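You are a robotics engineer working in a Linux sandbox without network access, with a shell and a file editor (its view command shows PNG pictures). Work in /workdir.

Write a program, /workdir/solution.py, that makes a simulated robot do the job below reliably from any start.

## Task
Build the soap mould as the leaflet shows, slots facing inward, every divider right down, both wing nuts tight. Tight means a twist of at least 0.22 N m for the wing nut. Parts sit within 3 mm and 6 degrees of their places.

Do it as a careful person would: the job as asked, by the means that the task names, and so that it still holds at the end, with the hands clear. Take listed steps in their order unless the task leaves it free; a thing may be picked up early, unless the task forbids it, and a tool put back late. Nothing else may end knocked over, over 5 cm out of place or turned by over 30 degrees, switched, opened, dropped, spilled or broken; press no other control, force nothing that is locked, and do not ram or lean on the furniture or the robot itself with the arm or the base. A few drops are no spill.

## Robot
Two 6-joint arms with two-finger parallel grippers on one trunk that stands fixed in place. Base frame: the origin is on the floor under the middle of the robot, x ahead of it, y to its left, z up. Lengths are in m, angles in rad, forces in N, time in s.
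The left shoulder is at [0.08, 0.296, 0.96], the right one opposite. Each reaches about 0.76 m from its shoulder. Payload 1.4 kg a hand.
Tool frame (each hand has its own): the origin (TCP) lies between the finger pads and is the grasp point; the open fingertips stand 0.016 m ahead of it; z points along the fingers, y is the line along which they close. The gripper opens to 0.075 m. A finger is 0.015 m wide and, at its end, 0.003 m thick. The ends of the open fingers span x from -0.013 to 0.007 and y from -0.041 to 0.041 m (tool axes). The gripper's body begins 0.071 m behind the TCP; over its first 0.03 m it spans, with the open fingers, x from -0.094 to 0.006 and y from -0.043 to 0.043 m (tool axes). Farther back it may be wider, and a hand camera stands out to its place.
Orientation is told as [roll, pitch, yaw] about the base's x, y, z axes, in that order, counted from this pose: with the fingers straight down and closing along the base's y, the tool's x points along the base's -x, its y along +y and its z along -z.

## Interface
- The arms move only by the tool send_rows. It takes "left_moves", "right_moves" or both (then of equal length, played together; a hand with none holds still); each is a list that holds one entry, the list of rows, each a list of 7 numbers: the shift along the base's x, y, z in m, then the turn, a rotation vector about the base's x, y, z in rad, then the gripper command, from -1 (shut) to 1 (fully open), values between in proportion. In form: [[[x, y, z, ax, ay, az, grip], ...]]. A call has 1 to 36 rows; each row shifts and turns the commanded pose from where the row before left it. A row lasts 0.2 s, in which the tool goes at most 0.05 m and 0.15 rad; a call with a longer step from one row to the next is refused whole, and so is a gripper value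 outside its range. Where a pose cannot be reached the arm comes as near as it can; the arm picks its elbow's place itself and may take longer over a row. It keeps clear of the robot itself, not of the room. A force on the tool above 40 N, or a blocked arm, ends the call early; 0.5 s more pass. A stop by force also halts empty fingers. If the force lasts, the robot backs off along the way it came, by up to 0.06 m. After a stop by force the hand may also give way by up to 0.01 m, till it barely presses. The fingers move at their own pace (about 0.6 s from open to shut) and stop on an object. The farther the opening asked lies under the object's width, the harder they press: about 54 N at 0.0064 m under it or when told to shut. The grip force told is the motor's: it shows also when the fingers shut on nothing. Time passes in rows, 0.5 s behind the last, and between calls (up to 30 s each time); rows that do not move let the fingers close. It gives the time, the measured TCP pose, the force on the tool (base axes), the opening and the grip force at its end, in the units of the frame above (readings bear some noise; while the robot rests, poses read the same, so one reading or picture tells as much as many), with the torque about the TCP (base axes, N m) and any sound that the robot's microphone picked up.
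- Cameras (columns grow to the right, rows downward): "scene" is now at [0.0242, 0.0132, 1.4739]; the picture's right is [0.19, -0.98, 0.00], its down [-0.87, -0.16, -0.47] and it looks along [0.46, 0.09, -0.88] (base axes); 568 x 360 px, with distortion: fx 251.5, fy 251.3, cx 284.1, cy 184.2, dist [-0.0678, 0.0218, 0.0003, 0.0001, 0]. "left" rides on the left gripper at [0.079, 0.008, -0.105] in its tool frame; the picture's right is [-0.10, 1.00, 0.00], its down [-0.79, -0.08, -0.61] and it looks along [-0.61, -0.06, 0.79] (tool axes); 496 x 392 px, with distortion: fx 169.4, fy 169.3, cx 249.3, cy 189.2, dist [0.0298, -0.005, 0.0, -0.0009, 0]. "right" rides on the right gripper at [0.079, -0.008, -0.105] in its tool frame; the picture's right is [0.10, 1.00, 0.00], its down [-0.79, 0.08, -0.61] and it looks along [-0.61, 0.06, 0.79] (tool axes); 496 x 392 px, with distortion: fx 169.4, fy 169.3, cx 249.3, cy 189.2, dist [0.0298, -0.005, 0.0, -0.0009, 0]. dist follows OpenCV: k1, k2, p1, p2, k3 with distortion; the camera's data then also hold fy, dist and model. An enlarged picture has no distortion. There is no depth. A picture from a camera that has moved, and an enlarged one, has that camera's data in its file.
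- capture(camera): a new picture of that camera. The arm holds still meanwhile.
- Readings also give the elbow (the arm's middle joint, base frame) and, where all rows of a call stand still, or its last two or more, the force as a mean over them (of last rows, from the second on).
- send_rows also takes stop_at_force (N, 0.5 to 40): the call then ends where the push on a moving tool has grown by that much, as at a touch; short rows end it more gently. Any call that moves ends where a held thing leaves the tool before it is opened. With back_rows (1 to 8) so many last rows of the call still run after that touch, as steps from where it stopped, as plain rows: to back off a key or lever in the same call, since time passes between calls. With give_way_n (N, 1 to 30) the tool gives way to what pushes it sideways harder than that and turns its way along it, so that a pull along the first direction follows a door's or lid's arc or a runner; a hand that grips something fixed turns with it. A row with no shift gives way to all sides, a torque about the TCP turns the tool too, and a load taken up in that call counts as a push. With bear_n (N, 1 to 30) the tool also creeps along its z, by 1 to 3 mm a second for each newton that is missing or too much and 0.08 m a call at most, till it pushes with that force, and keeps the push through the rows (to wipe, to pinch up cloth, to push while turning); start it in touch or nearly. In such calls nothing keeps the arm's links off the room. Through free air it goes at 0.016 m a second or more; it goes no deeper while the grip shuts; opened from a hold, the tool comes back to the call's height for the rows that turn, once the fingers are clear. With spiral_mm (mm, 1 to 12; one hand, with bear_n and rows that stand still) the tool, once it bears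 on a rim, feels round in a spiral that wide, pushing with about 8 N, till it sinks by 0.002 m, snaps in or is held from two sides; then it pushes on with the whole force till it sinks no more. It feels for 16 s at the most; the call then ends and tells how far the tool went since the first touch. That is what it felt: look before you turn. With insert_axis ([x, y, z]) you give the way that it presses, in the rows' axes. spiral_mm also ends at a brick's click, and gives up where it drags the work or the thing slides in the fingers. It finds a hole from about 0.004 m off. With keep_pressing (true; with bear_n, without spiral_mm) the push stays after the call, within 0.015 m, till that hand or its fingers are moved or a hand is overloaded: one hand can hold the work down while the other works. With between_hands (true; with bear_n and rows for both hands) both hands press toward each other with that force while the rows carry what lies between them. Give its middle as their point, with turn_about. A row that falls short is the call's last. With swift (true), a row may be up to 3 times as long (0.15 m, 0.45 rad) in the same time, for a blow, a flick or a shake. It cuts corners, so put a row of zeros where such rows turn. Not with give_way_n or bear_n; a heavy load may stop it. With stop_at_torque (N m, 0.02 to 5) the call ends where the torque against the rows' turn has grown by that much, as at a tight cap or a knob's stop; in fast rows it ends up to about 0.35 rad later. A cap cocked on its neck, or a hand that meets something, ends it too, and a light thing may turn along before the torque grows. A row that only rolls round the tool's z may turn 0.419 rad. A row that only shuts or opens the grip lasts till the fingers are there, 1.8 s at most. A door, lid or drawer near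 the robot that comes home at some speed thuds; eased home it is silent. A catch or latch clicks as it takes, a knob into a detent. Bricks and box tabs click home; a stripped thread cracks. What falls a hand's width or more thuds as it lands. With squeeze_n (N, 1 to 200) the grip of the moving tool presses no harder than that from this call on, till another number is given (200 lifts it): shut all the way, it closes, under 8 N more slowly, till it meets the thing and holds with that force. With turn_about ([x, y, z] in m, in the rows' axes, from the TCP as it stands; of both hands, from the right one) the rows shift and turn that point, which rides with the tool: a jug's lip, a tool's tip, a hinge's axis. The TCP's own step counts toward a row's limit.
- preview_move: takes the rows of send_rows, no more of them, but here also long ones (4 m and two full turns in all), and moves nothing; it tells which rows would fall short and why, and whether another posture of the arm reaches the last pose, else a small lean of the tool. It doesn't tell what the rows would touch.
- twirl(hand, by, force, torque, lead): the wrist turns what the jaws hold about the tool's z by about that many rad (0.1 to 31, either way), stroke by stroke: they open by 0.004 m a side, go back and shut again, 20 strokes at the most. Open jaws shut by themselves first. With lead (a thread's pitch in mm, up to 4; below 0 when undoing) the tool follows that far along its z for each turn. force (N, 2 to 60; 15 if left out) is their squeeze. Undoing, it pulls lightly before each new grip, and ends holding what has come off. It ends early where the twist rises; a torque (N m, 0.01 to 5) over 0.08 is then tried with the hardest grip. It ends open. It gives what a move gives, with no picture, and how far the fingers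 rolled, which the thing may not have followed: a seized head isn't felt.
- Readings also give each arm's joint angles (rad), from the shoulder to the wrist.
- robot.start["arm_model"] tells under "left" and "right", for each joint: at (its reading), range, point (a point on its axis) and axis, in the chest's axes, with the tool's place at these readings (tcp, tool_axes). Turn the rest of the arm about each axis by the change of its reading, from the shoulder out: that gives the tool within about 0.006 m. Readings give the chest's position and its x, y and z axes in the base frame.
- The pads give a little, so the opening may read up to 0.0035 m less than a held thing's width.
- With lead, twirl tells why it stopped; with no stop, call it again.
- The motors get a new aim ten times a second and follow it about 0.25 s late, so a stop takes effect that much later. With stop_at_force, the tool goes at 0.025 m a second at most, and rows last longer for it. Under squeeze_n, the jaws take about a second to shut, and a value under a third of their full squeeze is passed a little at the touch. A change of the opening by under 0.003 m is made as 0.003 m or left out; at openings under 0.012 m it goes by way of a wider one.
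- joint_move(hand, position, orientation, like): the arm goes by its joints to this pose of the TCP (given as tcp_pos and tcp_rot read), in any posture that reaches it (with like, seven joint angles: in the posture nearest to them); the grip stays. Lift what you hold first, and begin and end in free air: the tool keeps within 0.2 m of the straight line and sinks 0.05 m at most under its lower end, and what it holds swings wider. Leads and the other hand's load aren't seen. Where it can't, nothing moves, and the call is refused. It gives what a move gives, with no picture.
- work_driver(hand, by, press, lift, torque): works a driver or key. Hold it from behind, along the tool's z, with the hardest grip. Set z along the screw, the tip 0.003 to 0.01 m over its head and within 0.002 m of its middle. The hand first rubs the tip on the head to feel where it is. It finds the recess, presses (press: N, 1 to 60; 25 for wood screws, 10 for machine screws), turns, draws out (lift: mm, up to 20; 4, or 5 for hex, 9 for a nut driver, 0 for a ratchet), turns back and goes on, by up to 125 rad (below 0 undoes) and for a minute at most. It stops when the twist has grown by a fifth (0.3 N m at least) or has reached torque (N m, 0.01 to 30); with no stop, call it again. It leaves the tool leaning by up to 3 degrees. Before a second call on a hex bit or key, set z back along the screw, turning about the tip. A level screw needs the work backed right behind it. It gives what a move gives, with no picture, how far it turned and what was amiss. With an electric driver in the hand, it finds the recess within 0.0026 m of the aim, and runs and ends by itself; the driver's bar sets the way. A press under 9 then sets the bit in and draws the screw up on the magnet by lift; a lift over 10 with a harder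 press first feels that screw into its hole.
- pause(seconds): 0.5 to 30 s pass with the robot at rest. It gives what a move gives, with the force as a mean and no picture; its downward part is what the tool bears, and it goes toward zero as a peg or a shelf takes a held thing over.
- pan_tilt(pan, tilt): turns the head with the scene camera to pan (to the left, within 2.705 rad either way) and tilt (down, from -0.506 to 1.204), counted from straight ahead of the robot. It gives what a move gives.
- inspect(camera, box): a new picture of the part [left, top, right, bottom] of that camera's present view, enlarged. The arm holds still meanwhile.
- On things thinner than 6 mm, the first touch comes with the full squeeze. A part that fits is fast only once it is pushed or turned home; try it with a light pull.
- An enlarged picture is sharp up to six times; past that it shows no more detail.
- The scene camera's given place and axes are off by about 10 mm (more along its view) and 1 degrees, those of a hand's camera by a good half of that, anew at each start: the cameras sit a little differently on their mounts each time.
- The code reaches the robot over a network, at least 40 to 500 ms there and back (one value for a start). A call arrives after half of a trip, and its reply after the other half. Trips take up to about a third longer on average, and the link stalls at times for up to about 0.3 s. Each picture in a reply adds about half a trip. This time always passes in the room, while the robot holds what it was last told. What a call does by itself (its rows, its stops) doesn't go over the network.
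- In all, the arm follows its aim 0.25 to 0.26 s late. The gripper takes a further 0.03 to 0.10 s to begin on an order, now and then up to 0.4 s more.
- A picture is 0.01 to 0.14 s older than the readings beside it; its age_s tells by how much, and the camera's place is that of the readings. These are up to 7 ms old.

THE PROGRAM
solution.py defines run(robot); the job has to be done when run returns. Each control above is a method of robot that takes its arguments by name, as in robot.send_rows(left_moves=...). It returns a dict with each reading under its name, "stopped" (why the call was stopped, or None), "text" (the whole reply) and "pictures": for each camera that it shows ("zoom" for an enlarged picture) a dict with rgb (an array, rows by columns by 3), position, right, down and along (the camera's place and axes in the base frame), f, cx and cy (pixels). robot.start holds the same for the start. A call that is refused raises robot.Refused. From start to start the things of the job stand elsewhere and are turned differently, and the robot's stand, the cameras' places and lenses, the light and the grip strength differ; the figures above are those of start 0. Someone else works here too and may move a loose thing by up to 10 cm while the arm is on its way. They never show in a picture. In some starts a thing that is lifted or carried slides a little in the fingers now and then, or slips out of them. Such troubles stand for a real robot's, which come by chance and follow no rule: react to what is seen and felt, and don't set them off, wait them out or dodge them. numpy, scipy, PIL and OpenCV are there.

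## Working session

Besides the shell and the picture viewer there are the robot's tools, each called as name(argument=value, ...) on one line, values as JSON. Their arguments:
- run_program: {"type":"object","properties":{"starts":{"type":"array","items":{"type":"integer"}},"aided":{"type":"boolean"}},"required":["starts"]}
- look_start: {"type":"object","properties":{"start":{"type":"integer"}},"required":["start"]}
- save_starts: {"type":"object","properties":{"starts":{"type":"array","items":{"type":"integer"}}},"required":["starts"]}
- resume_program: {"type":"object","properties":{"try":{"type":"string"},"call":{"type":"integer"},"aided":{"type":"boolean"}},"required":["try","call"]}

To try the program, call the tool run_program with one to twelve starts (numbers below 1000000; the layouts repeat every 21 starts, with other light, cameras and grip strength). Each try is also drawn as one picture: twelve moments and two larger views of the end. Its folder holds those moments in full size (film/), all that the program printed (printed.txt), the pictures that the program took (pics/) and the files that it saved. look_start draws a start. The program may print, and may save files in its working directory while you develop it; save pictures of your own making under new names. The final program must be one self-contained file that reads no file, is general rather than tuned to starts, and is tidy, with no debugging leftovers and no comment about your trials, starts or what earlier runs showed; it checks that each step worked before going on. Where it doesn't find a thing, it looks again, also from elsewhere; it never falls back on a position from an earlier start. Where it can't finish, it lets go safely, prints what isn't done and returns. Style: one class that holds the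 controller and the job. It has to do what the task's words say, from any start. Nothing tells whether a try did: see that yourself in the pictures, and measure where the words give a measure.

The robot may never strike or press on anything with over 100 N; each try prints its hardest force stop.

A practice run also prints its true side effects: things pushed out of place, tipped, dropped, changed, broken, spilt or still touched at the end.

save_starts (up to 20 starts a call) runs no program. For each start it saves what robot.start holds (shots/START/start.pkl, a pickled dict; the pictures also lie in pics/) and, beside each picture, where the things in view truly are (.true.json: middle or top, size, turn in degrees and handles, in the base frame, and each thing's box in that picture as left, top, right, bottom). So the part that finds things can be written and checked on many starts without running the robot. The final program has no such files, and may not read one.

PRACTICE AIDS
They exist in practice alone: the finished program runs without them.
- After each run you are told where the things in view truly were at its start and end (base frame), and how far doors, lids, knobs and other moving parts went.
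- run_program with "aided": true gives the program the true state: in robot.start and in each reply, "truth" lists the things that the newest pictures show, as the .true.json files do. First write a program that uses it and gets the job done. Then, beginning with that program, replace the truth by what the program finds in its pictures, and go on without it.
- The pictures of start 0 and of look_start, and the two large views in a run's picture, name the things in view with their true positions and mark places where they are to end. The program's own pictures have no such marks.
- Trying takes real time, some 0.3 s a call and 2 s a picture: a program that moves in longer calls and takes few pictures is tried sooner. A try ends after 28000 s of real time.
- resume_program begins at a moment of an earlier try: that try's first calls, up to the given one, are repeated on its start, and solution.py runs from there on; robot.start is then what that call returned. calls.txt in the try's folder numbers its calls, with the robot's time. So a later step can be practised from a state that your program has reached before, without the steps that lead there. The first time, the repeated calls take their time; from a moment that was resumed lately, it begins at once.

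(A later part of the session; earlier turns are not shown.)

View /workdir/v/scenes0.png

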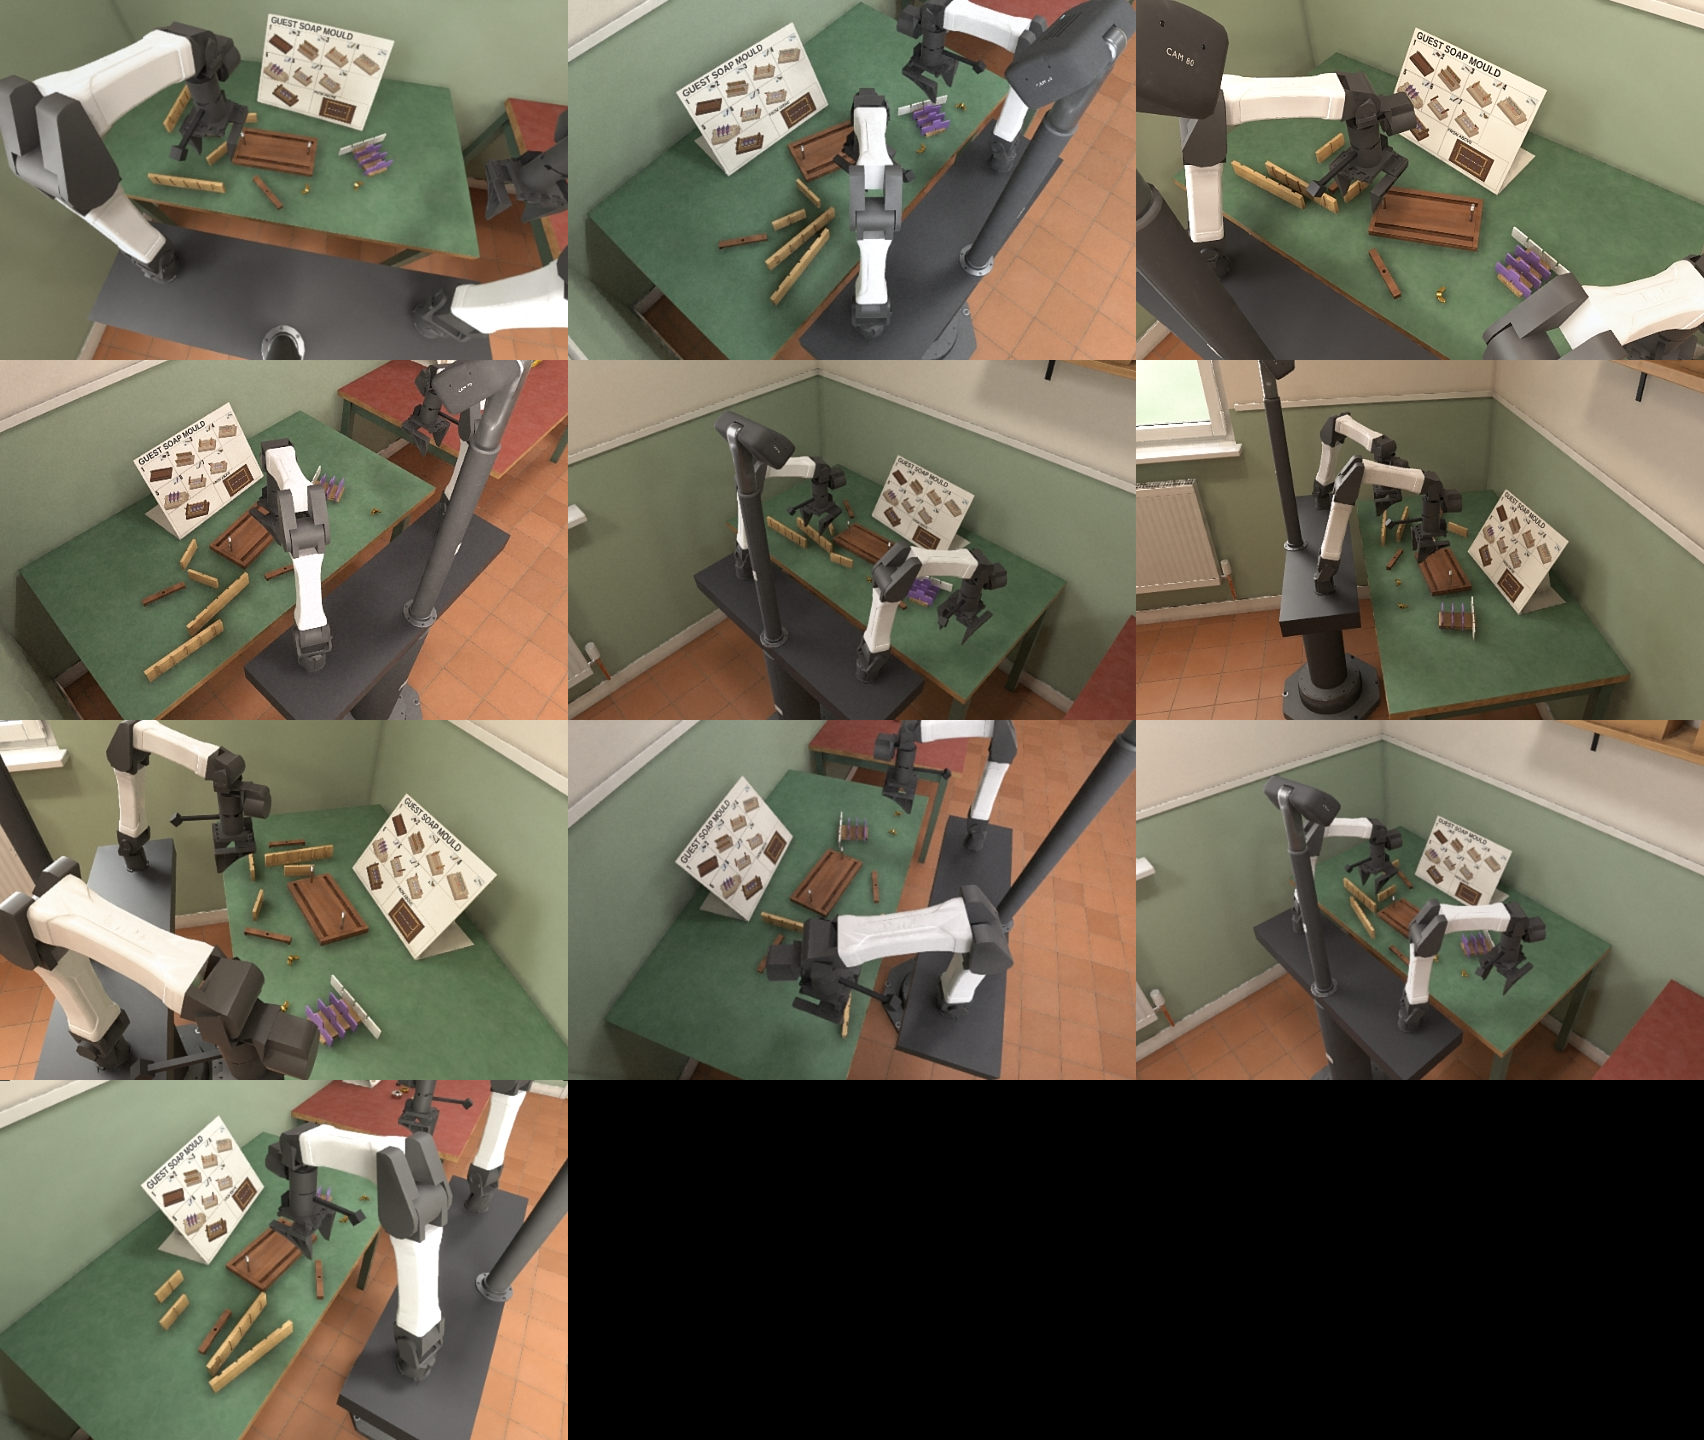

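View /workdir/v/scenes1.png

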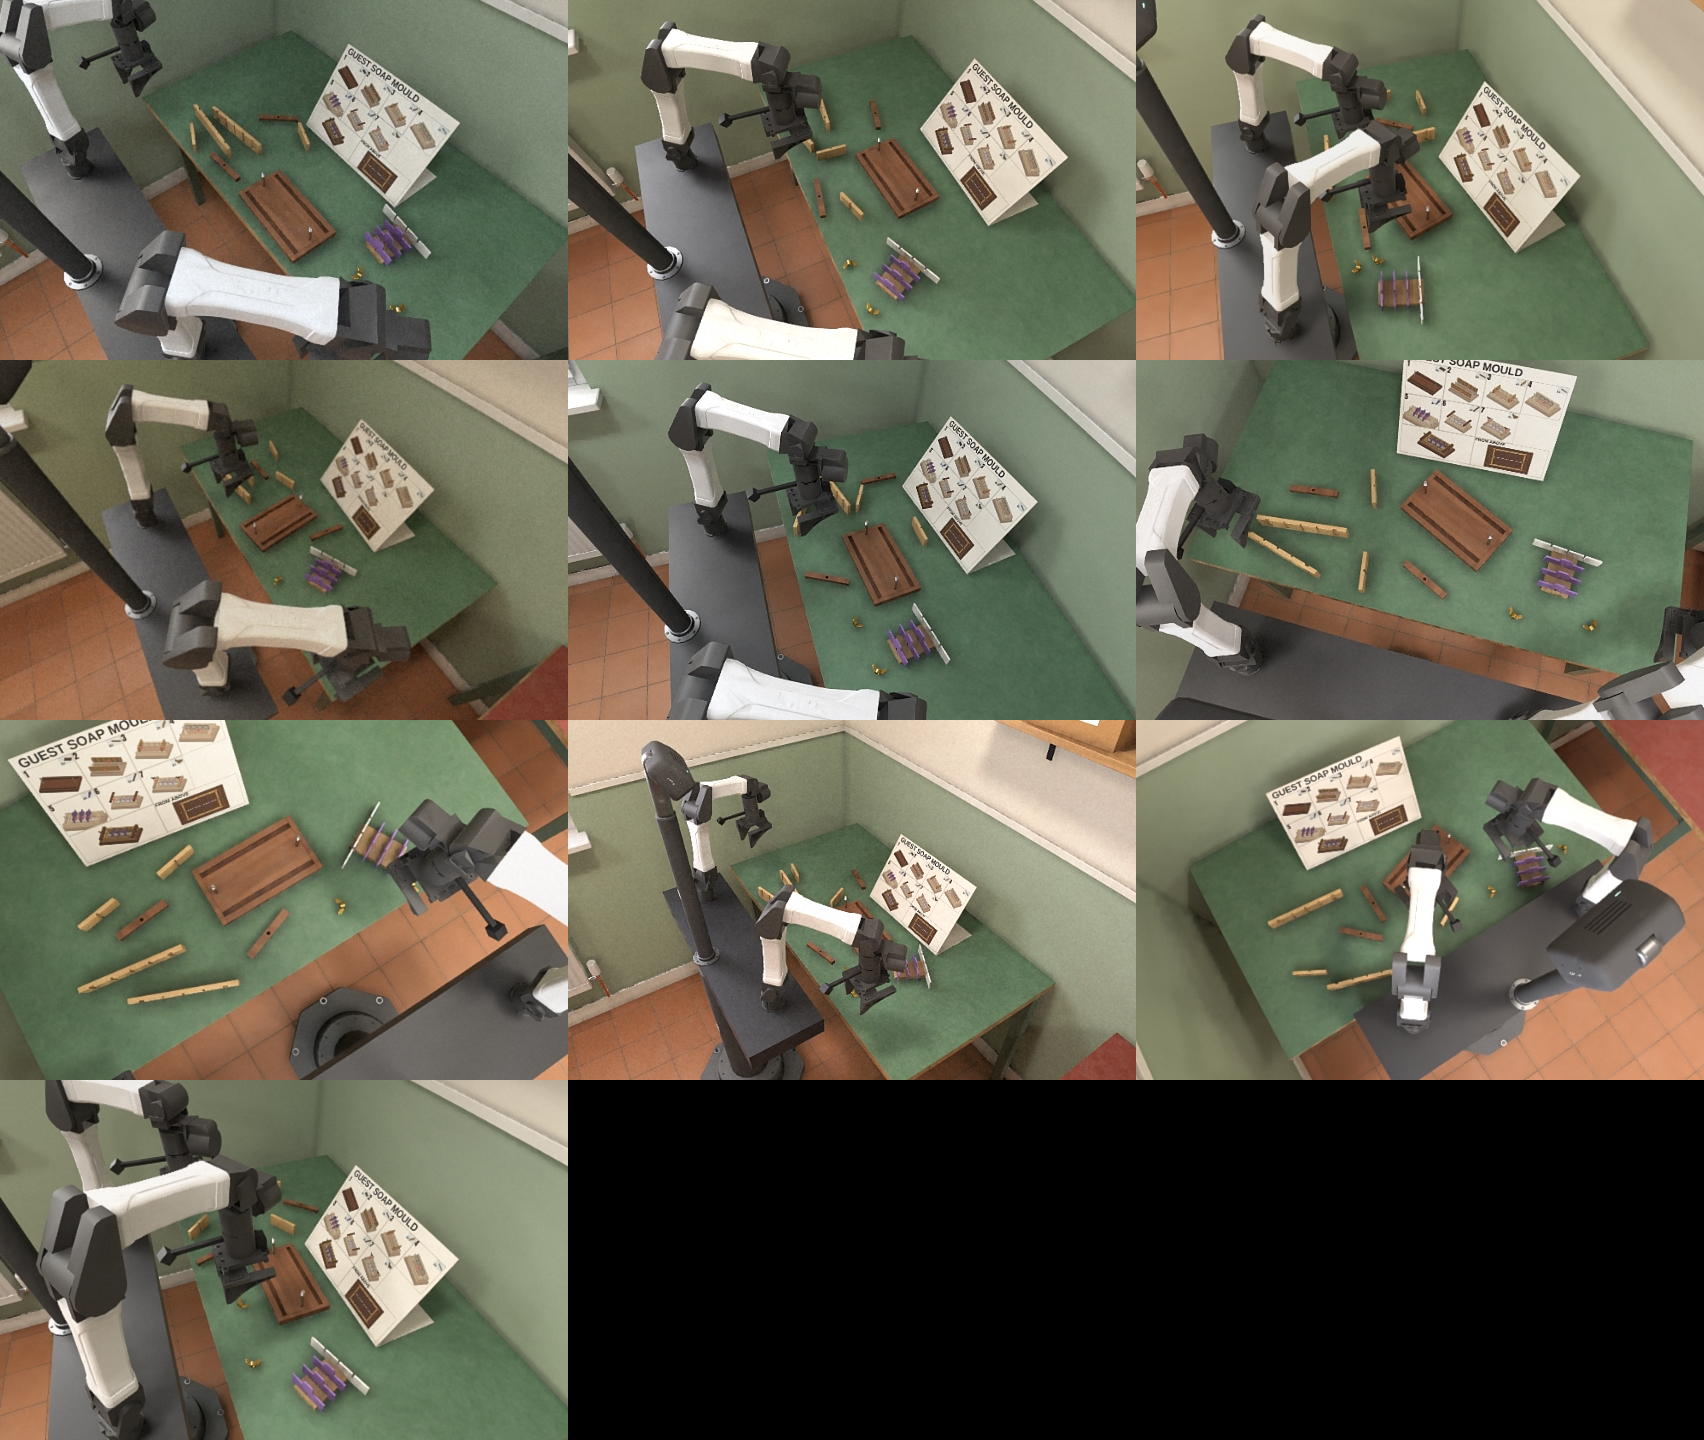

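```bash
cd /workdir; python3 -c "
import pickle,json,numpy as np
ab={'mould base':'BASE','long mould side':'side','short mould end':'end','clamp bar':'bar','long divider':'LD','cross divider':'cd','wing nut':'nut','divider block':'blk'}
sz=set()
for s in range(20):
    T={}
    for c in ['scene','left','right']:
        for t in json.load(open(f'shots/{s}/pics/000_{c}.true.json'))['things']:
            T[(t['name'],tuple(t['centre']))]=t
            sz.add((t['name'],tuple(t['size']),tuple(t['foot_top_z']),t['tilt']))
    print(s,' '.join('%s(%d,%d,%d)'%(ab.get(k[0],k[0]),T[k]['centre'][0]*1000,T[k]['centre'][1]*1000,T[k]['yaw']) for k in sorted(T) if k[0] not in('cross divider',)), sum(k[0]=='cross divider' for k in T))
for x in sorted(sz): print(x)
"
```

```text
0 bar(351,126,139) bar(539,411,6) blk(541,-188,-58) LD(584,-161,-58) side(327,382,92) side(650,533,178) BASE(509,130,-90) end(462,316,-31) end(625,277,-76) nut(384,7,160) nut(429,-157,-32) 3
1 bar(296,-113,33) bar(496,324,-39) blk(352,-383,-120) LD(396,-409,-120) side(313,275,-84) side(370,213,84) BASE(510,-91,-113) end(439,193,66) end(457,92,173) nut(297,-505,-168) nut(297,-270,98) 3
2 bar(296,40,-28) bar(483,304,89) blk(482,-234,-106) LD(531,-248,-106) side(331,450,-87) side(375,370,90) BASE(484,43,-67) end(461,245,172) end(531,402,175) nut(322,-99,31) nut(363,-262,-178) 3
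3 bar(367,98,-18) bar(559,426,-13) blk(532,-264,-64) LD(578,-242,-64) side(349,492,87) side(405,330,-83) BASE(559,67,100) end(513,309,-157) end(624,283,-60) nut(335,-309,-109) nut(415,-88,-81) 3
4 bar(423,-92,175) bar(712,425,-31) blk(531,-160,-74) LD(580,-146,-74) side(386,482,93) side(457,382,84) BASE(581,177,94) end(428,183,106) end(554,383,59) nut(330,-118,136) nut(440,34,110) 3
5 bar(329,-3,149) bar(588,327,-25) blk(482,-407,-104) leaflet(760,-191,-81) LD(531,-419,-104) side(315,237,81) side(401,253,-109) BASE(494,-119,94) end(503,114,-91) end(632,160,-51) nut(314,-296,149) nut(318,-158,-92) 3
6 bar(414,39,-117) bar(559,481,-93) blk(528,-252,-70) LD(576,-235,-70) side(416,419,-94) side(583,376,-178) BASE(606,121,99) end(405,158,69) end(565,300,-9) nut(411,-196,-159) nut(465,-58,33) 3
7 bar(358,-87,19) bar(600,273,174) blk(523,-330,-74) LD(572,-316,-74) side(323,320,102) side(557,165,1) BASE(531,-55,-100) end(327,76,48) end(477,233,35) nut(366,-386,176) nut(371,-504,-147) 3
8 bar(303,9,176) bar(649,369,-16) LD(604,-189,-123) side(327,284,-106) side(410,407,86) BASE(466,127,90) end(512,337,-178) end(657,478,-177) nut(398,-89,40) nut(420,-218,72) 3
9 bar(372,122,31) bar(519,417,7) blk(564,-184,-72) LD(612,-168,-72) side(388,424,-106) side(458,392,93) BASE(546,106,84) end(645,436,95) end(721,380,93) nut(410,-294,-153) nut(425,-152,78) 3
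10 bar(421,140,-175) bar(685,204,48) LD(685,-370,-96) side(467,287,-94) side(532,237,95) BASE(465,-114,-92) end(405,301,65) end(691,75,-113) nut(500,-374,-165) nut(514,-502,151) 3
11 bar(399,89,-12) bar(711,338,164) blk(511,-234,-66) LD(558,-214,-66) side(422,389,-79) side(547,456,81) BASE(653,64,-85) end(474,14,106) end(497,231,-5) nut(397,-149,-10) nut(400,-288,117) 3
12 bar(312,-19,-6) bar(510,370,-125) blk(358,-245,-104) LD(408,-258,-104) side(255,232,-97) side(507,274,-178) BASE(467,55,-74) end(490,505,-167) end(632,437,88) nut(262,-135,-119) nut(324,-131,138) 3
13 bar(572,456,-178) bar(627,10,-95) blk(518,-137,-64) LD(563,-115,-64) side(426,417,99) side(507,504,87) BASE(496,146,9) end(630,326,-73) end(686,530,-101) nut(363,-77,27) nut(373,-214,77) 3
14 bar(347,100,62) bar(641,468,91) blk(519,-165,-82) LD(570,-158,-82) side(344,405,-115) side(460,455,103) BASE(519,111,-85) end(539,384,62) end(683,183,-90) nut(391,-64,106) nut(405,-209,142) 3
15 bar(366,-23,-26) bar(531,339,6) blk(477,-358,-95) LD(528,-362,-95) side(336,362,-105) side(420,326,96) BASE(549,-61,63) end(342,133,-170) end(575,177,-161) nut(338,-265,65) nut(359,-458,131) 3
16 bar(467,76,-160) bar(646,310,-174) blk(508,-259,-61) LD(552,-234,-61) side(450,303,68) side(555,378,82) BASE(610,20,-90) end(706,387,99) end(723,175,102) nut(387,-283,-32) nut(435,-101,163) 3
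17 bar(338,-104,13) bar(707,195,165) blk(569,-350,-117) LD(614,-374,-117) side(319,219,104) side(413,275,85) BASE(536,-64,-95) end(481,375,79) end(550,124,30) nut(341,-329,82) nut(383,-230,127) 3
18 bar(373,297,136) bar(438,214,90) blk(272,-278,-110) LD(320,-295,-110) side(241,347,-108) side(532,401,84) BASE(450,5,-72) end(283,27,117) end(348,487,-119) nut(267,-419,-176) nut(271,-129,160) 3
19 bar(343,203,107) bar(699,340,44) blk(471,-306,-70) LD(519,-288,-70) side(458,317,93) side(550,499,163) BASE(510,16,-90) end(319,340,-137) end(592,252,-59) nut(334,-200,157) nut(361,-16,110) 3
('clamp bar', (0.018, 0.136, 0.016), (0.74, 0.756), 0)
('cross divider', (0.1, 0.004, 0.054), (0.746, 0.8), 0)
('divider block', (0.07, 0.122, 0.014), (0.74, 0.754), 0)
('leaflet', (0.42, 0.193, 0.265), (0.74, 1.005), 0)
('long divider', (0.18, 0.004, 0.036), (0.746, 0.782), 0)
('long mould side', (0.244, 0.012, 0.048), (0.74, 0.788), 0)
('mould base', (0.27, 0.15, 0.088), (0.74, 0.828), 0)
('short mould end', (0.1, 0.01, 0.04), (0.74, 0.78), 0)
('wing nut', (0.038, 0.015, 0.02), (0.74, 0.755), 90)
```

```bash
cd /workdir; cat > solution.py <<'EOF'
import numpy as np
from scipy.spatial.transform import Rotation as Rot
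def run(robot):
    r=robot.inspect(camera='scene',box=[255,5,400,135])
    print(r['text']); print({k:v for k,v in r['pictures']['zoom'].items() if k!='rgb'}, r['pictures']['zoom']['rgb'].shape)
    robot.inspect(camera='scene',box=[258,15,330,70])
    robot.inspect(camera='scene',box=[320,25,395,85])
    robot.inspect(camera='scene',box=[256,55,330,115])
    robot.inspect(camera='scene',box=[310,70,385,130])
    robot.inspect(camera='scene',box=[225,120,325,185])
    robot.inspect(camera='scene',box=[330,128,400,195])
    robot.inspect(camera='scene',box=[240,165,320,215])
    r=robot.send_rows(right_moves=[[[0.02,0.03,0,0,0,0,1]]*8])
    print(r['text']); print(r.keys()); print(r['pictures'].keys())
    r=robot.capture(camera='right')
    print(r['text']); print(r.keys()); print(r['pictures'].keys())
    r=robot.inspect(camera='right',box=[200,120,320,240])
    print(r['text']); print({k:v for k,v in r['pictures']['zoom'].items() if k!='rgb'}, r['pictures']['zoom']['rgb'].shape)
    r=robot.preview_move(right_moves=[[[0.3,0.1,-0.2,0,0,0,1]]])
    print(r)
    print(r.get('truth'))
EOF
```

```text
(no output)
```

run_program(starts=[0], aided=true)

```text
start 0: the program ran to its end; ended at 6 s after 12 calls; force stops 0; side effects: none; picture: runs/003_start0/film.png
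truly, at the start (base frame, m): mould base middle [0.509, 0.13, 0.784], turned -90.0 degrees; long mould side middle [0.327, 0.382, 0.764], turned 92.0 degrees; short mould end middle [0.462, 0.316, 0.76], turned -31.0 degrees; clamp bar middle [0.351, 0.126, 0.748], turned 139.0 degrees; long mould side middle [0.65, 0.533, 0.764], turned 178.0 degrees; short mould end middle [0.625, 0.277, 0.76], turned -76.0 degrees; clamp bar middle [0.539, 0.411, 0.748], turned 6.0 degrees; long divider middle [0.584, -0.161, 0.764], turned -58.0 degrees; cross divider middle [0.498, -0.215, 0.773], turned -58.0 degrees; cross divider middle [0.526, -0.197, 0.773], turned -58.0 degrees; cross divider middle [0.555, -0.179, 0.773], turned -58.0 degrees; wing nut middle [0.384, 0.007, 0.747], turned 160.0 degrees; wing nut middle [0.429, -0.157, 0.747], turned -32.0 degrees; divider block middle [0.541, -0.188, 0.747], turned -58.0 degrees
truly, at the end (base frame, m): mould base middle [0.509, 0.13, 0.784], turned -90.0 degrees; long mould side middle [0.327, 0.382, 0.764], turned 92.0 degrees; short mould end middle [0.462, 0.316, 0.76], turned -31.0 degrees; clamp bar middle [0.351, 0.126, 0.748], turned 139.0 degrees; long mould side middle [0.65, 0.533, 0.764], turned 178.0 degrees; short mould end middle [0.625, 0.277, 0.76], turned -76.0 degrees; clamp bar middle [0.539, 0.411, 0.748], turned 6.0 degrees; long divider middle [0.584, -0.161, 0.764], turned -58.0 degrees; cross divider middle [0.498, -0.215, 0.773], turned -58.0 degrees; cross divider middle [0.526, -0.197, 0.773], turned -58.0 degrees; cross divider middle [0.555, -0.179, 0.773], turned -58.0 degrees; wing nut middle [0.384, 0.007, 0.747], turned 160.0 degrees; wing nut middle [0.429, -0.157, 0.747], turned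 -32.0 degrees; divider block middle [0.541, -0.188, 0.747], turned -58.0 degrees
 0.054], 'yaw': -58.0, 'tilt': 0, 'foot_top_z': [0.746, 0.8]}, {'name': 'wing nut', 'centre': [0.384, 0.007, 0.747], 'size': [0.038, 0.015, 0.02], 'yaw': 160.0, 'tilt': 90, 'foot_top_z': [0.74, 0.755]}, {'name': 'wing nut', 'centre': [0.429, -0.157, 0.747], 'size': [0.038, 0.015, 0.02], 'yaw': -32.0, 'tilt': 90, 'foot_top_z': [0.74, 0.755]}, {'name': 'divider block', 'centre': [0.541, -0.188, 0.747], 'size': [0.07, 0.122, 0.014], 'yaw': -58.0, 'tilt': 0, 'foot_top_z': [0.74, 0.754]}], 'pictures': {}}
[{'name': 'mould base', 'centre': [0.509, 0.13, 0.784], 'size': [0.27, 0.15, 0.088], 'yaw': -90.0, 'tilt': 0, 'foot_top_z': [0.74, 0.828]}, {'name': 'long mould side', 'centre': [0.327, 0.382, 0.764], 'size': [0.244, 0.012, 0.048], 'yaw': 92.0, 'tilt': 0, 'foot_top_z': [0.74, 0.788]}, {'name': 'short mould end', 'centre': [0.462, 0.316, 0.76], 'size': [0.1, 0.01, 0.04], 'yaw': -31.0, 'tilt': 0, 'foot_top_z': [0.74, 0.78]}, {'name': 'clamp bar', 'centre': [0.351, 0.126, 0.748], 'size': [0.018, 0.136, 0.016], 'yaw': 139.0, 'tilt': 0, 'foot_top_z': [0.74, 0.756]}, {'name': 'long mould side', 'centre': [0.65, 0.533, 0.764], 'size': [0.244, 0.012, 0.048], 'yaw': 178.0, 'tilt': 0, 'foot_top_z': [0.74, 0.788]}, {'name': 'short mould end', 'centre': [0.625, 0.277, 0.76], 'size': [0.1, 0.01, 0.04], 'yaw': -76.0, 'tilt': 0, 'foot_top_z': [0.74, 0.78]}, {'name': 'clamp bar', 'centre': [0.539, 0.411, 0.748], 'size': [0.018, 0.136, 0.016], 'yaw': 6.0, 'tilt': 0, 'foot_top_z': [0.74, 0.756]}, {'name': 'long divider', 'centre': [0.584, -0.161, 0.764], 'size': [0.18, 0.004, 0.036], 'yaw': -58.0, 'tilt': 0, 'foot_top_z': [0.746, 0.782]}, {'name': 'cross divider', 'centre': [0.498, -0.215, 0.773], 'size': [0.1,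 0.004, 0.054], 'yaw': -58.0, 'tilt': 0, 'foot_top_z': [0.746, 0.8]}, {'name': 'cross divider', 'centre': [0.526, -0.197, 0.773], 'size': [0.1, 0.004, 0.054], 'yaw': -58.0, 'tilt': 0, 'foot_top_z': [0.746, 0.8]}, {'name': 'cross divider', 'centre': [0.555, -0.179, 0.773], 'size': [0.1, 0.004, 0.054], 'yaw': -58.0, 'tilt': 0, 'foot_top_z': [0.746, 0.8]}, {'name': 'wing nut', 'centre': [0.384, 0.007, 0.747], 'size': [0.038, 0.015, 0.02], 'yaw': 160.0, 'tilt': 90, 'foot_top_z': [0.74, 0.755]}, {'name': 'wing nut', 'centre': [0.429, -0.157, 0.747], 'size': [0.038, 0.015, 0.02], 'yaw': -32.0, 'tilt': 90, 'foot_top_z': [0.74, 0.755]}, {'name': 'divider block', 'centre': [0.541, -0.188, 0.747], 'size': [0.07, 0.122, 0.014], 'yaw': -58.0, 'tilt': 0, 'foot_top_z': [0.74, 0.754]}]
```

```bash
cd /workdir; ls -R runs/003_start0; cut -c1-900 runs/003_start0/printed.txt; cat runs/003_start0/calls.txt | cut -c1-200
```

```text
runs/003_start0:
calls.txt
film
film.png
pics
printed.txt
solution.py

runs/003_start0/film:
00_0s.png
01_0s.png
02_0s.png
03_5s.png
04_5s.png
05_5s.png
06_5s.png
07_5s.png
08_5s.png
09_6s.png
10_6s.png
11_6s.png

runs/003_start0/pics:
000_left.json
000_left.png
000_right.json
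000_right.png
000_scene.json
000_scene.png
001_zoom.json
001_zoom.png
002_zoom.json
002_zoom.png
003_zoom.json
003_zoom.png
004_zoom.json
004_zoom.png
005_zoom.json
005_zoom.png
006_zoom.json
006_zoom.png
007_zoom.json
007_zoom.png
008_zoom.json
008_zoom.png
010_right.json
010_right.png
011_zoom.json
011_zoom.png
2.60 times; it has an f, cx and cy of its own
{'position': array([0.0242, 0.0132, 1.4739]), 'right': array([ 0.1851, -0.9827,  0.    ]), 'down': array([-0.8677, -0.1634, -0.4695]), 'along': array([ 0.4614,  0.0869, -0.8829]), 'f': 653.9, 'cx': 166.1, 'cy': 485.9, 'age_s': 0.028} (357, 568, 3)
time: 4.7
left_tcp_pos: [0.3191, 0.2319, 0.9821]
left_tcp_rot: [0.0, 0.002, 0.0]
left_ft_force: [-0.3, -0.5, 0.3]
left_torque: [0.01, -0.01, -0.01]
left_gripper_width: 0.075
left_gripper_force: 0.1
left_joint angles: [0.222, 0.148, 0.0, 1.658, 1.337, 1.571, 0.222]
left_elbow: [0.1168, 0.2869, 1.221]
right_tcp_pos: [0.4329, -0.2033, 0.9794]
right_tcp_rot: [-0.002, -0.003, 0.0]
right_ft_force: [-5.0, -2.0, -1.8]
right_torque: [0.1, -0.07, 0.03]
right_gripper_width: 0.075
right_gripper_force: 0.1
right_joint angles: [0.229, 0.649, 0.0, 0.963, 1.525, 1.573, 0.229]
right_elbow: [0.2351, -0.2591, 1.1701]
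right hand out of reach, approached as far as the arm can: row 8 (row 8: joint 4 at its end (1 is at the shoulder); short by 0.019 m and 0.0 rad)
right joints allow a turn about the tool's z of: [1.745, -2.269]
chest position: [-0.0, 0.0, 0.9599]
chest axes: [[1.0, 0.0001, 0.0], [-0.0001, 1.0, 0.0], [0.0, 0.0, 1.0]]
head pan, tilt: [0.187, 1.082]
dict_keys(['stopped', 'text', 'time', 'left_tcp_pos', 'left_tcp_rot', 'left_ft_force', 'left_torque', 'left_gripper_width', 'left_gripper_force', 'left_joint angles', 'left_elbow', 'right_tcp_pos', 'right_tcp_rot', 'right_ft_force', 'right_torque', 'right_gripper_width', 'right_gripper_force', 'right_joint angles', 'right_elbow', 'right hand out of reach, approached as far as the arm can', "right joints allow a turn about the tool's z of", 'chest position', 'chest axes', 'head pan, tilt', 'truth', 'pictures'])
dict_keys([])
taken
dict_keys(['stopped', 'text', 'taken', 'truth', 'pictures'])
dict_keys(['right'])
3.24 times; it has an f, cx and cy of its own
{'position': array([ 0.3529, -0.2108,  1.0857]), 'right': array([-0.0997,  0.995 , -0.0024]), 'down': array([0.7847, 0.0801, 0.6147]), 'along': array([ 0.6118,  0.0594, -0.7888]), 'f': 549.2, 'cx': 213.4, 'cy': 223.5, 'age_s': 0.033} (388, 496, 3)
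{'stopped': None, 'text': 'right hand would fall short: row 1 (row 1: joint 4 at its end (1 is at the shoulder); short by 0.351 m and 0.0 rad; no clear posture reaches the last pose from here)', 'right hand would fall short': 'row 1 (row 1: joint 4 at its end (1 is at the shoulder); short by 0.351 m and 0.0 rad; no clear posture reaches the last pose from here)', 'truth': [{'name': 'mould base', 'centre': [0.509, 0.13, 0.784], 'size': [0.27, 0.15, 0.088], 'yaw': -90.0, 'tilt': 0, 'foot_top_z': [0.74, 0.828]}, {'name': 'long mould side', 'centre': [0.327, 0.382, 0.764], 'size': [0.244, 0.012, 0.048], 'yaw': 92.0, 'tilt': 0, 'foot_top_z': [0.74, 0.788]}, {'name': 'short mould end', 'centre': [0.462, 0.316, 0.76], 'size': [0.1, 0.01, 0.04], 'yaw': -31.0, 'tilt': 0, 'foot_top_z': [0.74, 0.78]}, {'name': 'clamp bar', 'centre': [0.351, 0.126, 0.748], 'size': [0.018, 0.136, 0.016], 'yaw': 139.0
[{'name': 'mould base', 'centre': [0.509, 0.13, 0.784], 'size': [0.27, 0.15, 0.088], 'yaw': -90.0, 'tilt': 0, 'foot_top_z': [0.74, 0.828]}, {'name': 'long mould side', 'centre': [0.327, 0.382, 0.764], 'size': [0.244, 0.012, 0.048], 'yaw': 92.0, 'tilt': 0, 'foot_top_z': [0.74, 0.788]}, {'name': 'short mould end', 'centre': [0.462, 0.316, 0.76], 'size': [0.1, 0.01, 0.04], 'yaw': -31.0, 'tilt': 0, 'foot_top_z': [0.74, 0.78]}, {'name': 'clamp bar', 'centre': [0.351, 0.126, 0.748], 'size': [0.018, 0.136, 0.016], 'yaw': 139.0, 'tilt': 0, 'foot_top_z': [0.74, 0.756]}, {'name': 'long mould side', 'centre': [0.65, 0.533, 0.764], 'size': [0.244, 0.012, 0.048], 'yaw': 178.0, 'tilt': 0, 'foot_top_z': [0.74, 0.788]}, {'name': 'short mould end', 'centre': [0.625, 0.277, 0.76], 'size': [0.1, 0.01, 0.04], 'yaw': -76.0, 'tilt': 0, 'foot_top_z': [0.74, 0.78]}, {'name': 'clamp bar', 'centre': [0.539, 0.411
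1 0.1 s inspect
2 0.4 s inspect
3 0.7 s inspect
4 1.0 s inspect
5 1.2 s inspect
6 1.5 s inspect
7 1.8 s inspect
8 2.3 s inspect
9 4.7 s send_rows
10 4.9 s capture
11 5.2 s inspect
12 5.4 s preview_move
```

```bash
cd /workdir; cat > mont.py <<'EOF'
import sys
from PIL import Image, ImageDraw
def mont(files,out,cols=3,scale=1.0):
    ims=[Image.open(f).convert('RGB') for f in files]
    ims=[i.resize((int(i.width*scale),int(i.height*scale)),Image.LANCZOS) for i in ims]
    w=max(i.width for i in ims);h=max(i.height for i in ims)
    W=Image.new('RGB',(w*cols,h*((len(ims)+cols-1)//cols)))
    for k,i in enumerate(ims):
        ImageDraw.Draw(i).text((2,2),files[k].split('/')[-1],fill=(255,255,0))
        W.paste(i,((k%cols)*w,(k//cols)*h))
    W.save(out)
if __name__=='__main__':
    mont(sys.argv[4:],sys.argv[1],int(sys.argv[2]),float(sys.argv[3]))
EOF
python3 mont.py v/m.png 3 1 runs/003_start0/pics/00[1-8]_zoom.png runs/003_start0/pics/010_right.png
```

```text
(no output)
```

View /workdir/v/m.png

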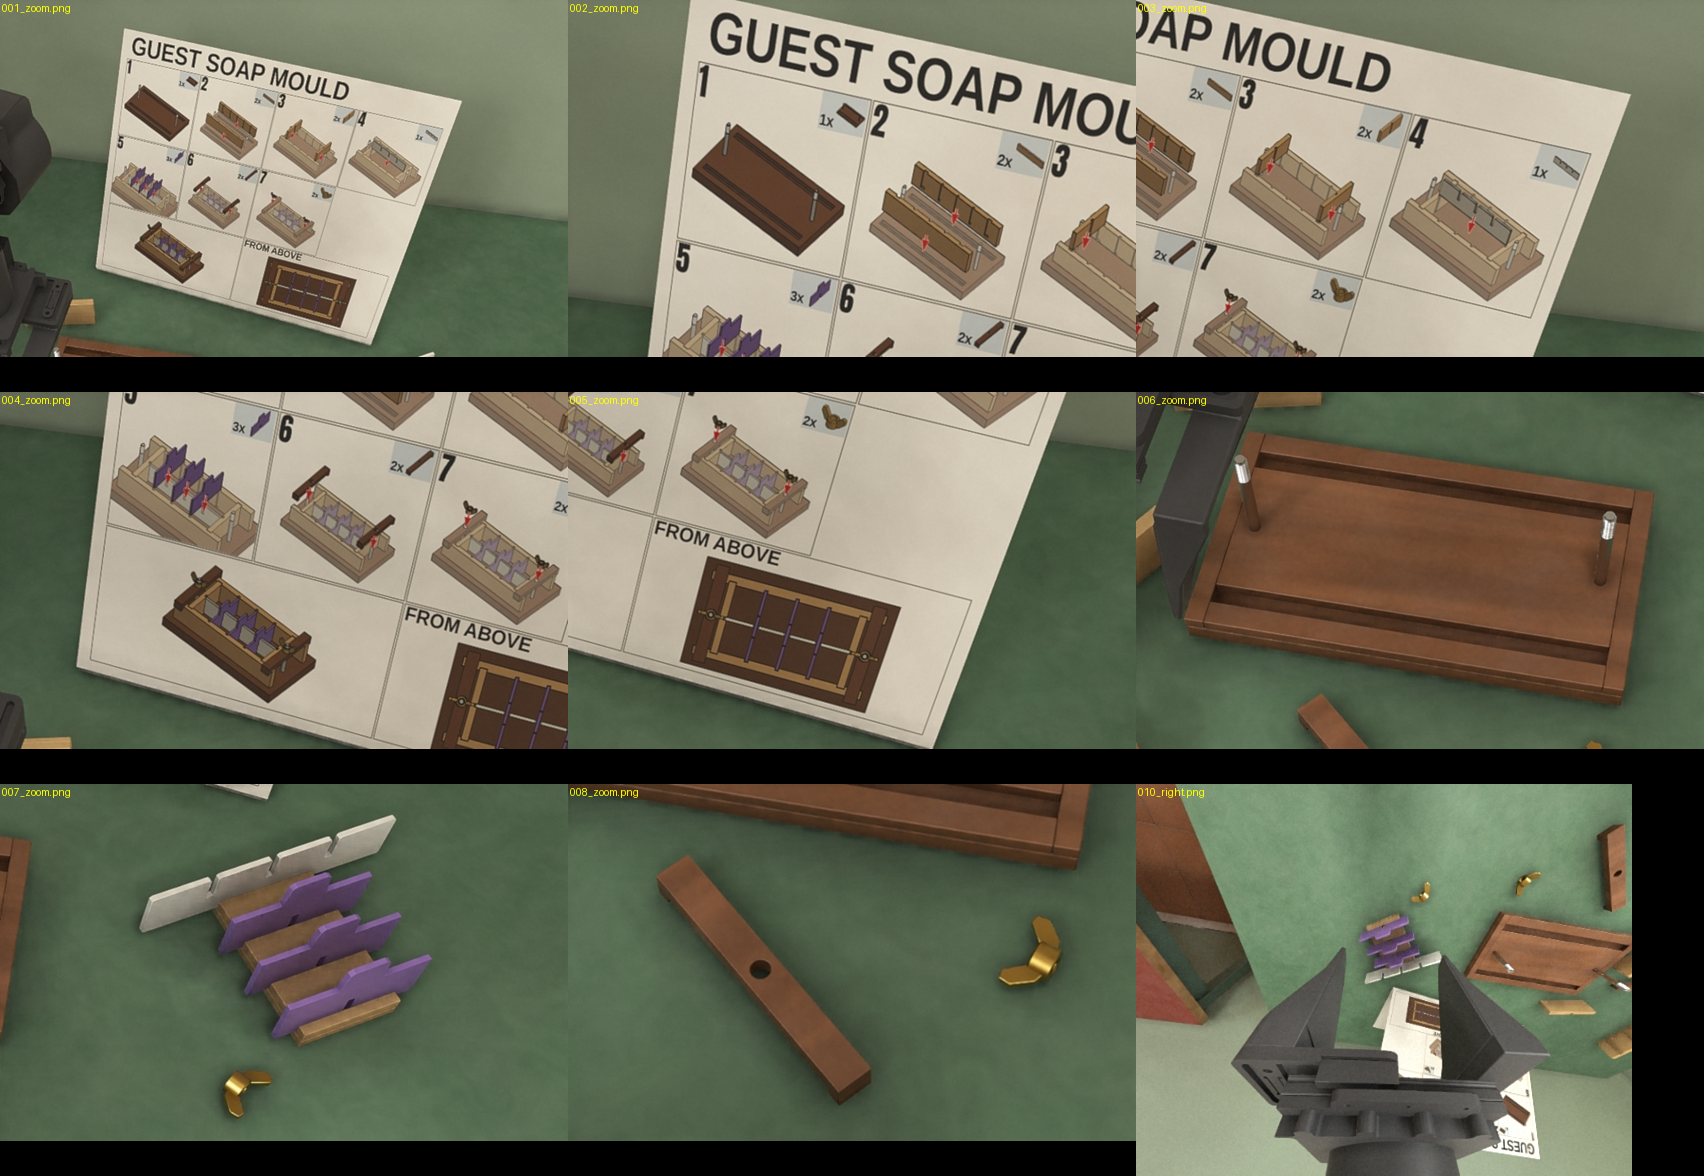

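```bash
cd /workdir; cat > kin.py <<'EOF'
import numpy as np, pickle
from scipy.spatial.transform import Rotation as Rot
def rv(v): return Rot.from_rotvec(v).as_matrix()
DOWN=np.diag([-1.,1,-1])
class Chain:
    def __init__(s,start,side):
        m=start['arm_model'][side]; k=[0,1,3,4,5,6]
        s.q0=np.array(m['at'])[k]; s.lim=np.array(m['range'])[k]
        c=np.array(start['chest position'])
        s.pt=np.array(m['point'])[k]+c; s.ax=np.array(m['axis'])[k]; s.ax/=np.linalg.norm(s.ax,axis=1)[:,None]
        s.p0=np.array(m['tcp'])+c; s.R0=Rot.from_matrix(np.array(m['tool_axes']).T).as_matrix()
    def fk(s,q,jac=False):
        R=np.eye(3); t=np.zeros(3); A=[];P=[]
        for i in range(6):
            a=R@s.ax[i]; p=R@s.pt[i]+t; A.append(a);P.append(p)
            Q=rv(a*(q[i]-s.q0[i])); R=Q@R; t=Q@(t-p)+p
        p=R@s.p0+t; Rt=R@s.R0
        if jac:
            A=np.array(A);P=np.array(P)
            return p,Rt,np.vstack([np.cross(A,p-P).T,A.T]),P
        return p,Rt
    def ik(s,p,R,q=None):
        q=(s.q0 if q is None else q).copy()
        for it in range(60):
            pp,RR,J,_=s.fk(q,True)
            e=np.r_[p-pp,0.2*Rot.from_matrix(R@RR.T).as_rotvec()]; J[3:]*=0.2
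            if np.linalg.norm(e)<1e-5: break
            d=np.linalg.solve(J.T@J+1e-5*np.eye(6),J.T@e); d*=min(1,0.4/np.abs(d).max()); q+=d
        return q,np.linalg.norm(e),np.minimum(q-s.lim[:,0],s.lim[:,1]-q)
if __name__=='__main__':
    np.set_printoptions(precision=4,suppress=True,linewidth=200)
    for st in (0,1):
      d=pickle.load(open(f'shots/{st}/start.pkl','rb'))
      for side in('left','right'):
        c=Chain(d,side)
        p,R,J,P=c.fk(np.array([0,0,np.pi/2,0,np.pi/2,0]),True)
        print(side,p,R.round(3).tolist());print(P.tolist());print(J[3:].T.round(3).tolist())
    c=Chain(d,'left')
    for tilt in (0,10,20,30,45,-20,-45):
      print('tilt',tilt)
      for z in (0.75,0.78,0.81,0.84,0.87,0.9,0.95,1.0):
        ok=[]
        q=None
        for r in np.arange(0.1,0.8,0.01):
            R=rv([0,-np.radians(tilt),0])@DOWN
            q,e,m=c.ik(np.array([0.06+r,0.3,z]),R,q)
            if e<1e-4 and m.min()>0: ok.append(r)
        print('  ',z,(round(min(ok),2),round(max(ok),2),len(ok)) if ok else None,end='')
      print()
EOF
python3 kin.py | sed 's/np.float64//g' | sed -E 's/([0-9]\.[0-9]{4})[0-9]+/\1/g'
```

```text
left [0.5653 0.3001 1.2399] [[-0.0, -0.0, 1.0], [0.0, 1.0, 0.0], [-1.0, 0.0, -0.0]]
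[[0.06, 0.3, 0.9189], [0.0799, 0.3000, 0.9599], [0.0800, 0.2999, 1.2238], [0.3250, 0.2999, 1.2838], [0.3989, 0.3000, 1.3233], [0.4343, 0.3000, 1.2838]]
[[0.0, 0.0, -1.0], [-0.0, 1.0, 0.0], [-0.0, 1.0, 0.0], [-0.0, 1.0, -0.0], [0.0, 0.0, 1.0], [-1.0, -0.0, 0.0]]
right [ 0.5653 -0.3001  1.2399] [[0.0, 0.0, 1.0], [0.0, 1.0, -0.0], [-1.0, 0.0, 0.0]]
[[0.06, -0.3, 0.9189], [0.0800, -0.2999, 0.9599], [0.0800, -0.2999, 1.2238], [0.3249, -0.3000, 1.2839], [0.3990, -0.3000, 1.3235], [0.4342, -0.2999, 1.2840]]
[[0.0, 0.0, 1.0], [-0.0, 1.0, 0.0], [-0.0, 1.0, -0.0], [-0.0, 1.0, 0.0], [0.0, 0.0, -1.0], [1.0, -0.0, 0.0]]
left [0.5653 0.2998 1.24  ] [[-0.0, -0.0, 1.0], [0.0, 1.0, 0.0], [-1.0, 0.0, -0.0]]
[[0.06, 0.2998, 0.9190], [0.0800, 0.2998, 0.96], [0.0800, 0.2998, 1.2240], [0.3249, 0.2997, 1.2840], [0.3990, 0.2997, 1.3235], [0.4342, 0.2998, 1.2839]]
[[0.0, 0.0, -1.0], [0.0, 1.0, 0.0], [0.0, 1.0, -0.0], [0.0, 1.0, -0.0], [0.0, -0.0, 1.0], [-1.0, 0.0, 0.0]]
right [ 0.5652 -0.3002  1.24  ] [[-0.0, -0.0, 1.0], [0.0, 1.0, 0.0], [-1.0, 0.0, -0.0]]
[[0.06, -0.3001, 0.9190], [0.0799, -0.3001, 0.96], [0.0800, -0.3001, 1.2239], [0.3249, -0.3001, 1.2839], [0.3989, -0.3002, 1.3234], [0.4343, -0.3002, 1.2839]]
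[[0.0, 0.0, 1.0], [0.0, 1.0, 0.0], [0.0, 1.0, 0.0], [0.0, 1.0, 0.0], [0.0, 0.0, -1.0], [1.0, 0.0, -0.0]]
tilt 0
   0.75 ((0.1), (0.49), 40)   0.78 ((0.1), (0.48), 39)   0.81 ((0.1), (0.48), 39)   0.84 ((0.1), (0.47), 38)   0.87 ((0.1), (0.46), 37)   0.9 ((0.1), (0.45), 36)   0.95 ((0.1), (0.41), 32)   1.0 ((0.1), (0.35), 26)
tilt 10
   0.75 ((0.1), (0.53), 44)   0.78 ((0.1), (0.53), 44)   0.81 ((0.1), (0.52), 43)   0.84 ((0.1), (0.51), 42)   0.87 ((0.1), (0.51), 42)   0.9 ((0.1), (0.5), 41)   0.95 ((0.1), (0.47), 38)   1.0 ((0.1), (0.43), 34)
tilt 20
   0.75 ((0.15), (0.57), 43)   0.78 ((0.13), (0.57), 45)   0.81 ((0.1), (0.56), 47)   0.84 ((0.1), (0.56), 47)   0.87 ((0.1), (0.55), 46)   0.9 ((0.1), (0.54), 45)   0.95 ((0.1), (0.52), 43)   1.0 ((0.1), (0.49), 40)
tilt 30
   0.75 ((0.19), (0.61), 43)   0.78 ((0.18), (0.61), 44)   0.81 ((0.14), (0.61), 48)   0.84 ((0.1), (0.6), 51)   0.87 ((0.1), (0.59), 50)   0.9 ((0.1), (0.58), 49)   0.95 ((0.1), (0.56), 47)   1.0 ((0.1), (0.54), 45)
tilt 45
   0.75 None   0.78 ((0.25), (0.67), 43)   0.81 ((0.23), (0.67), 45)   0.84 ((0.19), (0.66), 48)   0.87 ((0.13), (0.66), 54)   0.9 ((0.12), (0.65), 54)   0.95 ((0.1), (0.63), 54)   1.0 ((0.1), (0.61), 52)
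tilt -20
   0.75 ((0.1), (0.4), 31)   0.78 ((0.1), (0.4), 31)   0.81 ((0.1), (0.39), 30)   0.84 ((0.1), (0.37), 28)   0.87 ((0.1), (0.35), 26)   0.9 ((0.1), (0.33), 24)   0.95 ((0.1), (0.26), 17)   1.0 None
tilt -45
   0.75 ((0.1), (0.28), 19)   0.78 ((0.1), (0.27), 18)   0.81 ((0.1), (0.26), 17)   0.84 ((0.1), (0.24), 15)   0.87 ((0.1), (0.21), 12)   0.9 ((0.1), (0.18), 9)   0.95 None   1.0 None
```

```bash
cd /workdir; cat > dev.py <<'EOF'
import numpy as np, pickle
from scipy.spatial.transform import Rotation as Rot
from kin import *
np.set_printoptions(precision=4,suppress=True,linewidth=200)
def rpy(r): return Rot.from_euler('xyz',r).as_matrix()@DOWN
def lg(R): return Rot.from_matrix(R).as_rotvec()
def ori(yaw=0,tilt=0,roll=0):
    "yaw deg about z, tilt deg forward (about closing axis)"
    return rv([0,0,np.radians(yaw)])@rv([0,-np.radians(tilt),0])@rv([np.radians(roll),0,0])@DOWN
class D:
    def __init__(s,robot):
        s.r=robot; s.last=robot.start; s.g={k:2*robot.start[k+'_gripper_width']/0.075-1 for k in('left','right')}
        s.g={k:min(1,v) for k,v in s.g.items()}
        s.cmd={k:s.pose(k) for k in('left','right')}; s.log=[]
    def pose(s,k): return np.array(s.last[k+'_tcp_pos']),rpy(s.last[k+'_tcp_rot'])
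    def rows(s,k,rows,**kw):
        r=s.r.send_rows(**{k+'_moves':[[list(map(float,x)) for x in rows]]},**kw); s.last=r
        p,R=s.cmd[k]
        for x in rows: p=p+np.array(x[:3]); R=rv(x[3:6])@R
        s.cmd[k]=(p,R); s.g[k]=rows[-1][6]
        return r
    def go(s,k,p,R,g=None,step=0.04,**kw):
        p0,R0=s.cmd[k]; d=np.array(p)-p0; w=lg(R@R0.T); g=s.g[k] if g is None else g
        n=int(max(1,np.ceil(np.linalg.norm(d)/step),np.ceil(np.linalg.norm(w)/0.14)))
        r=s.rows(k,[list(d/n)+list(w/n)+[g]]*n,**kw); s.rep(k); return r
    def rep(s,k,tag=''):
        p,R=s.pose(k); r=s.last
        print(tag,k,'t',r['time'],'p',p,'err mm',((p-s.cmd[k][0])*1000).round(1),'deg',np.degrees(lg(R@s.cmd[k][1].T)).round(1),'F',r[k+'_ft_force'],'T',r[k+'_torque'],'w',r[k+'_gripper_width'],r[k+'_gripper_force'],r['stopped'],[ (a,b) for a,b in r.items() if 'reach' in a or 'sound' in a or 'heard' in a])
    def shot(s,k,tag,pt=None,half=60):
        if pt is None: r=s.r.capture(camera=k); pic=r['pictures'][k]
        else:
            u,v=pt
            r=s.r.inspect(camera=k,box=[int(u-half),int(v-half*0.79),int(u+half),int(v+half*0.79)]); pic=r['pictures']['zoom']
        s.log.append(dict(tag=tag,side=k,pic=pic,read={a:b for a,b in s.last.items() if a!='pictures'},truth=r.get('truth')))
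        return pic
    def uv(s,pic,X):
        d=np.array(X)-pic['position']; z=d@pic['along']
        return pic['cx']+pic['f']*(d@pic['right'])/z,pic['cy']+pic['f']*(d@pic['down'])/z
    def save(s,n): pickle.dump(s.log,open('/workdir/data/'+n+'.pkl','wb'))
EOF
mkdir -p data; cat > solution.py <<'EOF'
import sys,os; sys.path.insert(0,'/workdir')
from dev import *
def run(robot):
    print(os.getcwd())
    d=D(robot)
    k='left'
    # following behaviour
    d.go(k,[0.35,0.25,0.92],ori())
    for i in range(2): d.rows(k,[[0,0,0,0,0,0,1]]); d.rep(k,'still')
    for ax in range(3):
        for sg in (1,-1):
            for i in range(5):
                x=[0]*6+[1]; x[ax]=0.001*sg
                d.rows(k,[x]); d.rep(k,f'ax{ax}{sg}')
    def look(k,p,R,tag,pts):
        d.go(k,p,R); pic=d.shot(k,tag)
        for X,h in pts:
            u,v=d.uv(pic,X); u=np.clip(u,h,496-h); v=np.clip(v,h*.8,392-h*.8)
            d.shot(k,tag,(u,v),h)
    look(k,[0.42,0.2,0.9],ori(-20,15),'base',[([0.509,0.13,0.76],150),([0.509,0.245,0.78],60),([0.45,0.245,0.76],45)])
    look(k,[0.40,0.38,0.84],ori(0,0),'side',[([0.327,0.382,0.76],180),([0.327,0.47,0.76],60),([0.462,0.316,0.76],60)])
    look(k,[0.33,0.38,0.83],ori(0,0),'side',[([0.327,0.382,0.76],180),([0.327,0.47,0.76],60),([0.327,0.382,0.76],60)])
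    look(k,[0.35,0.1,0.80],ori(0,25),'bar',[([0.351,0.126,0.75],100),([0.384,0.007,0.75],42)])
    d.go(k,[0.3,0.35,0.95],ori())
    k='right'
    look(k,[0.44,-0.157,0.79],ori(0,0),'nut',[([0.429,-0.157,0.747],42),([0.5,-0.215,0.77],90)])
    look(k,[0.42,-0.157,0.78],ori(50,20),'nut',[([0.429,-0.157,0.747],42)])
    look(k,[0.42,-0.157,0.78],ori(-50,20),'nut',[([0.429,-0.157,0.747],42)])
    look(k,[0.50,-0.215,0.85],ori(30,15),'div',[([0.54,-0.19,0.77],100)])
    d.save('p1')
EOF
```

```text
(no output)
```

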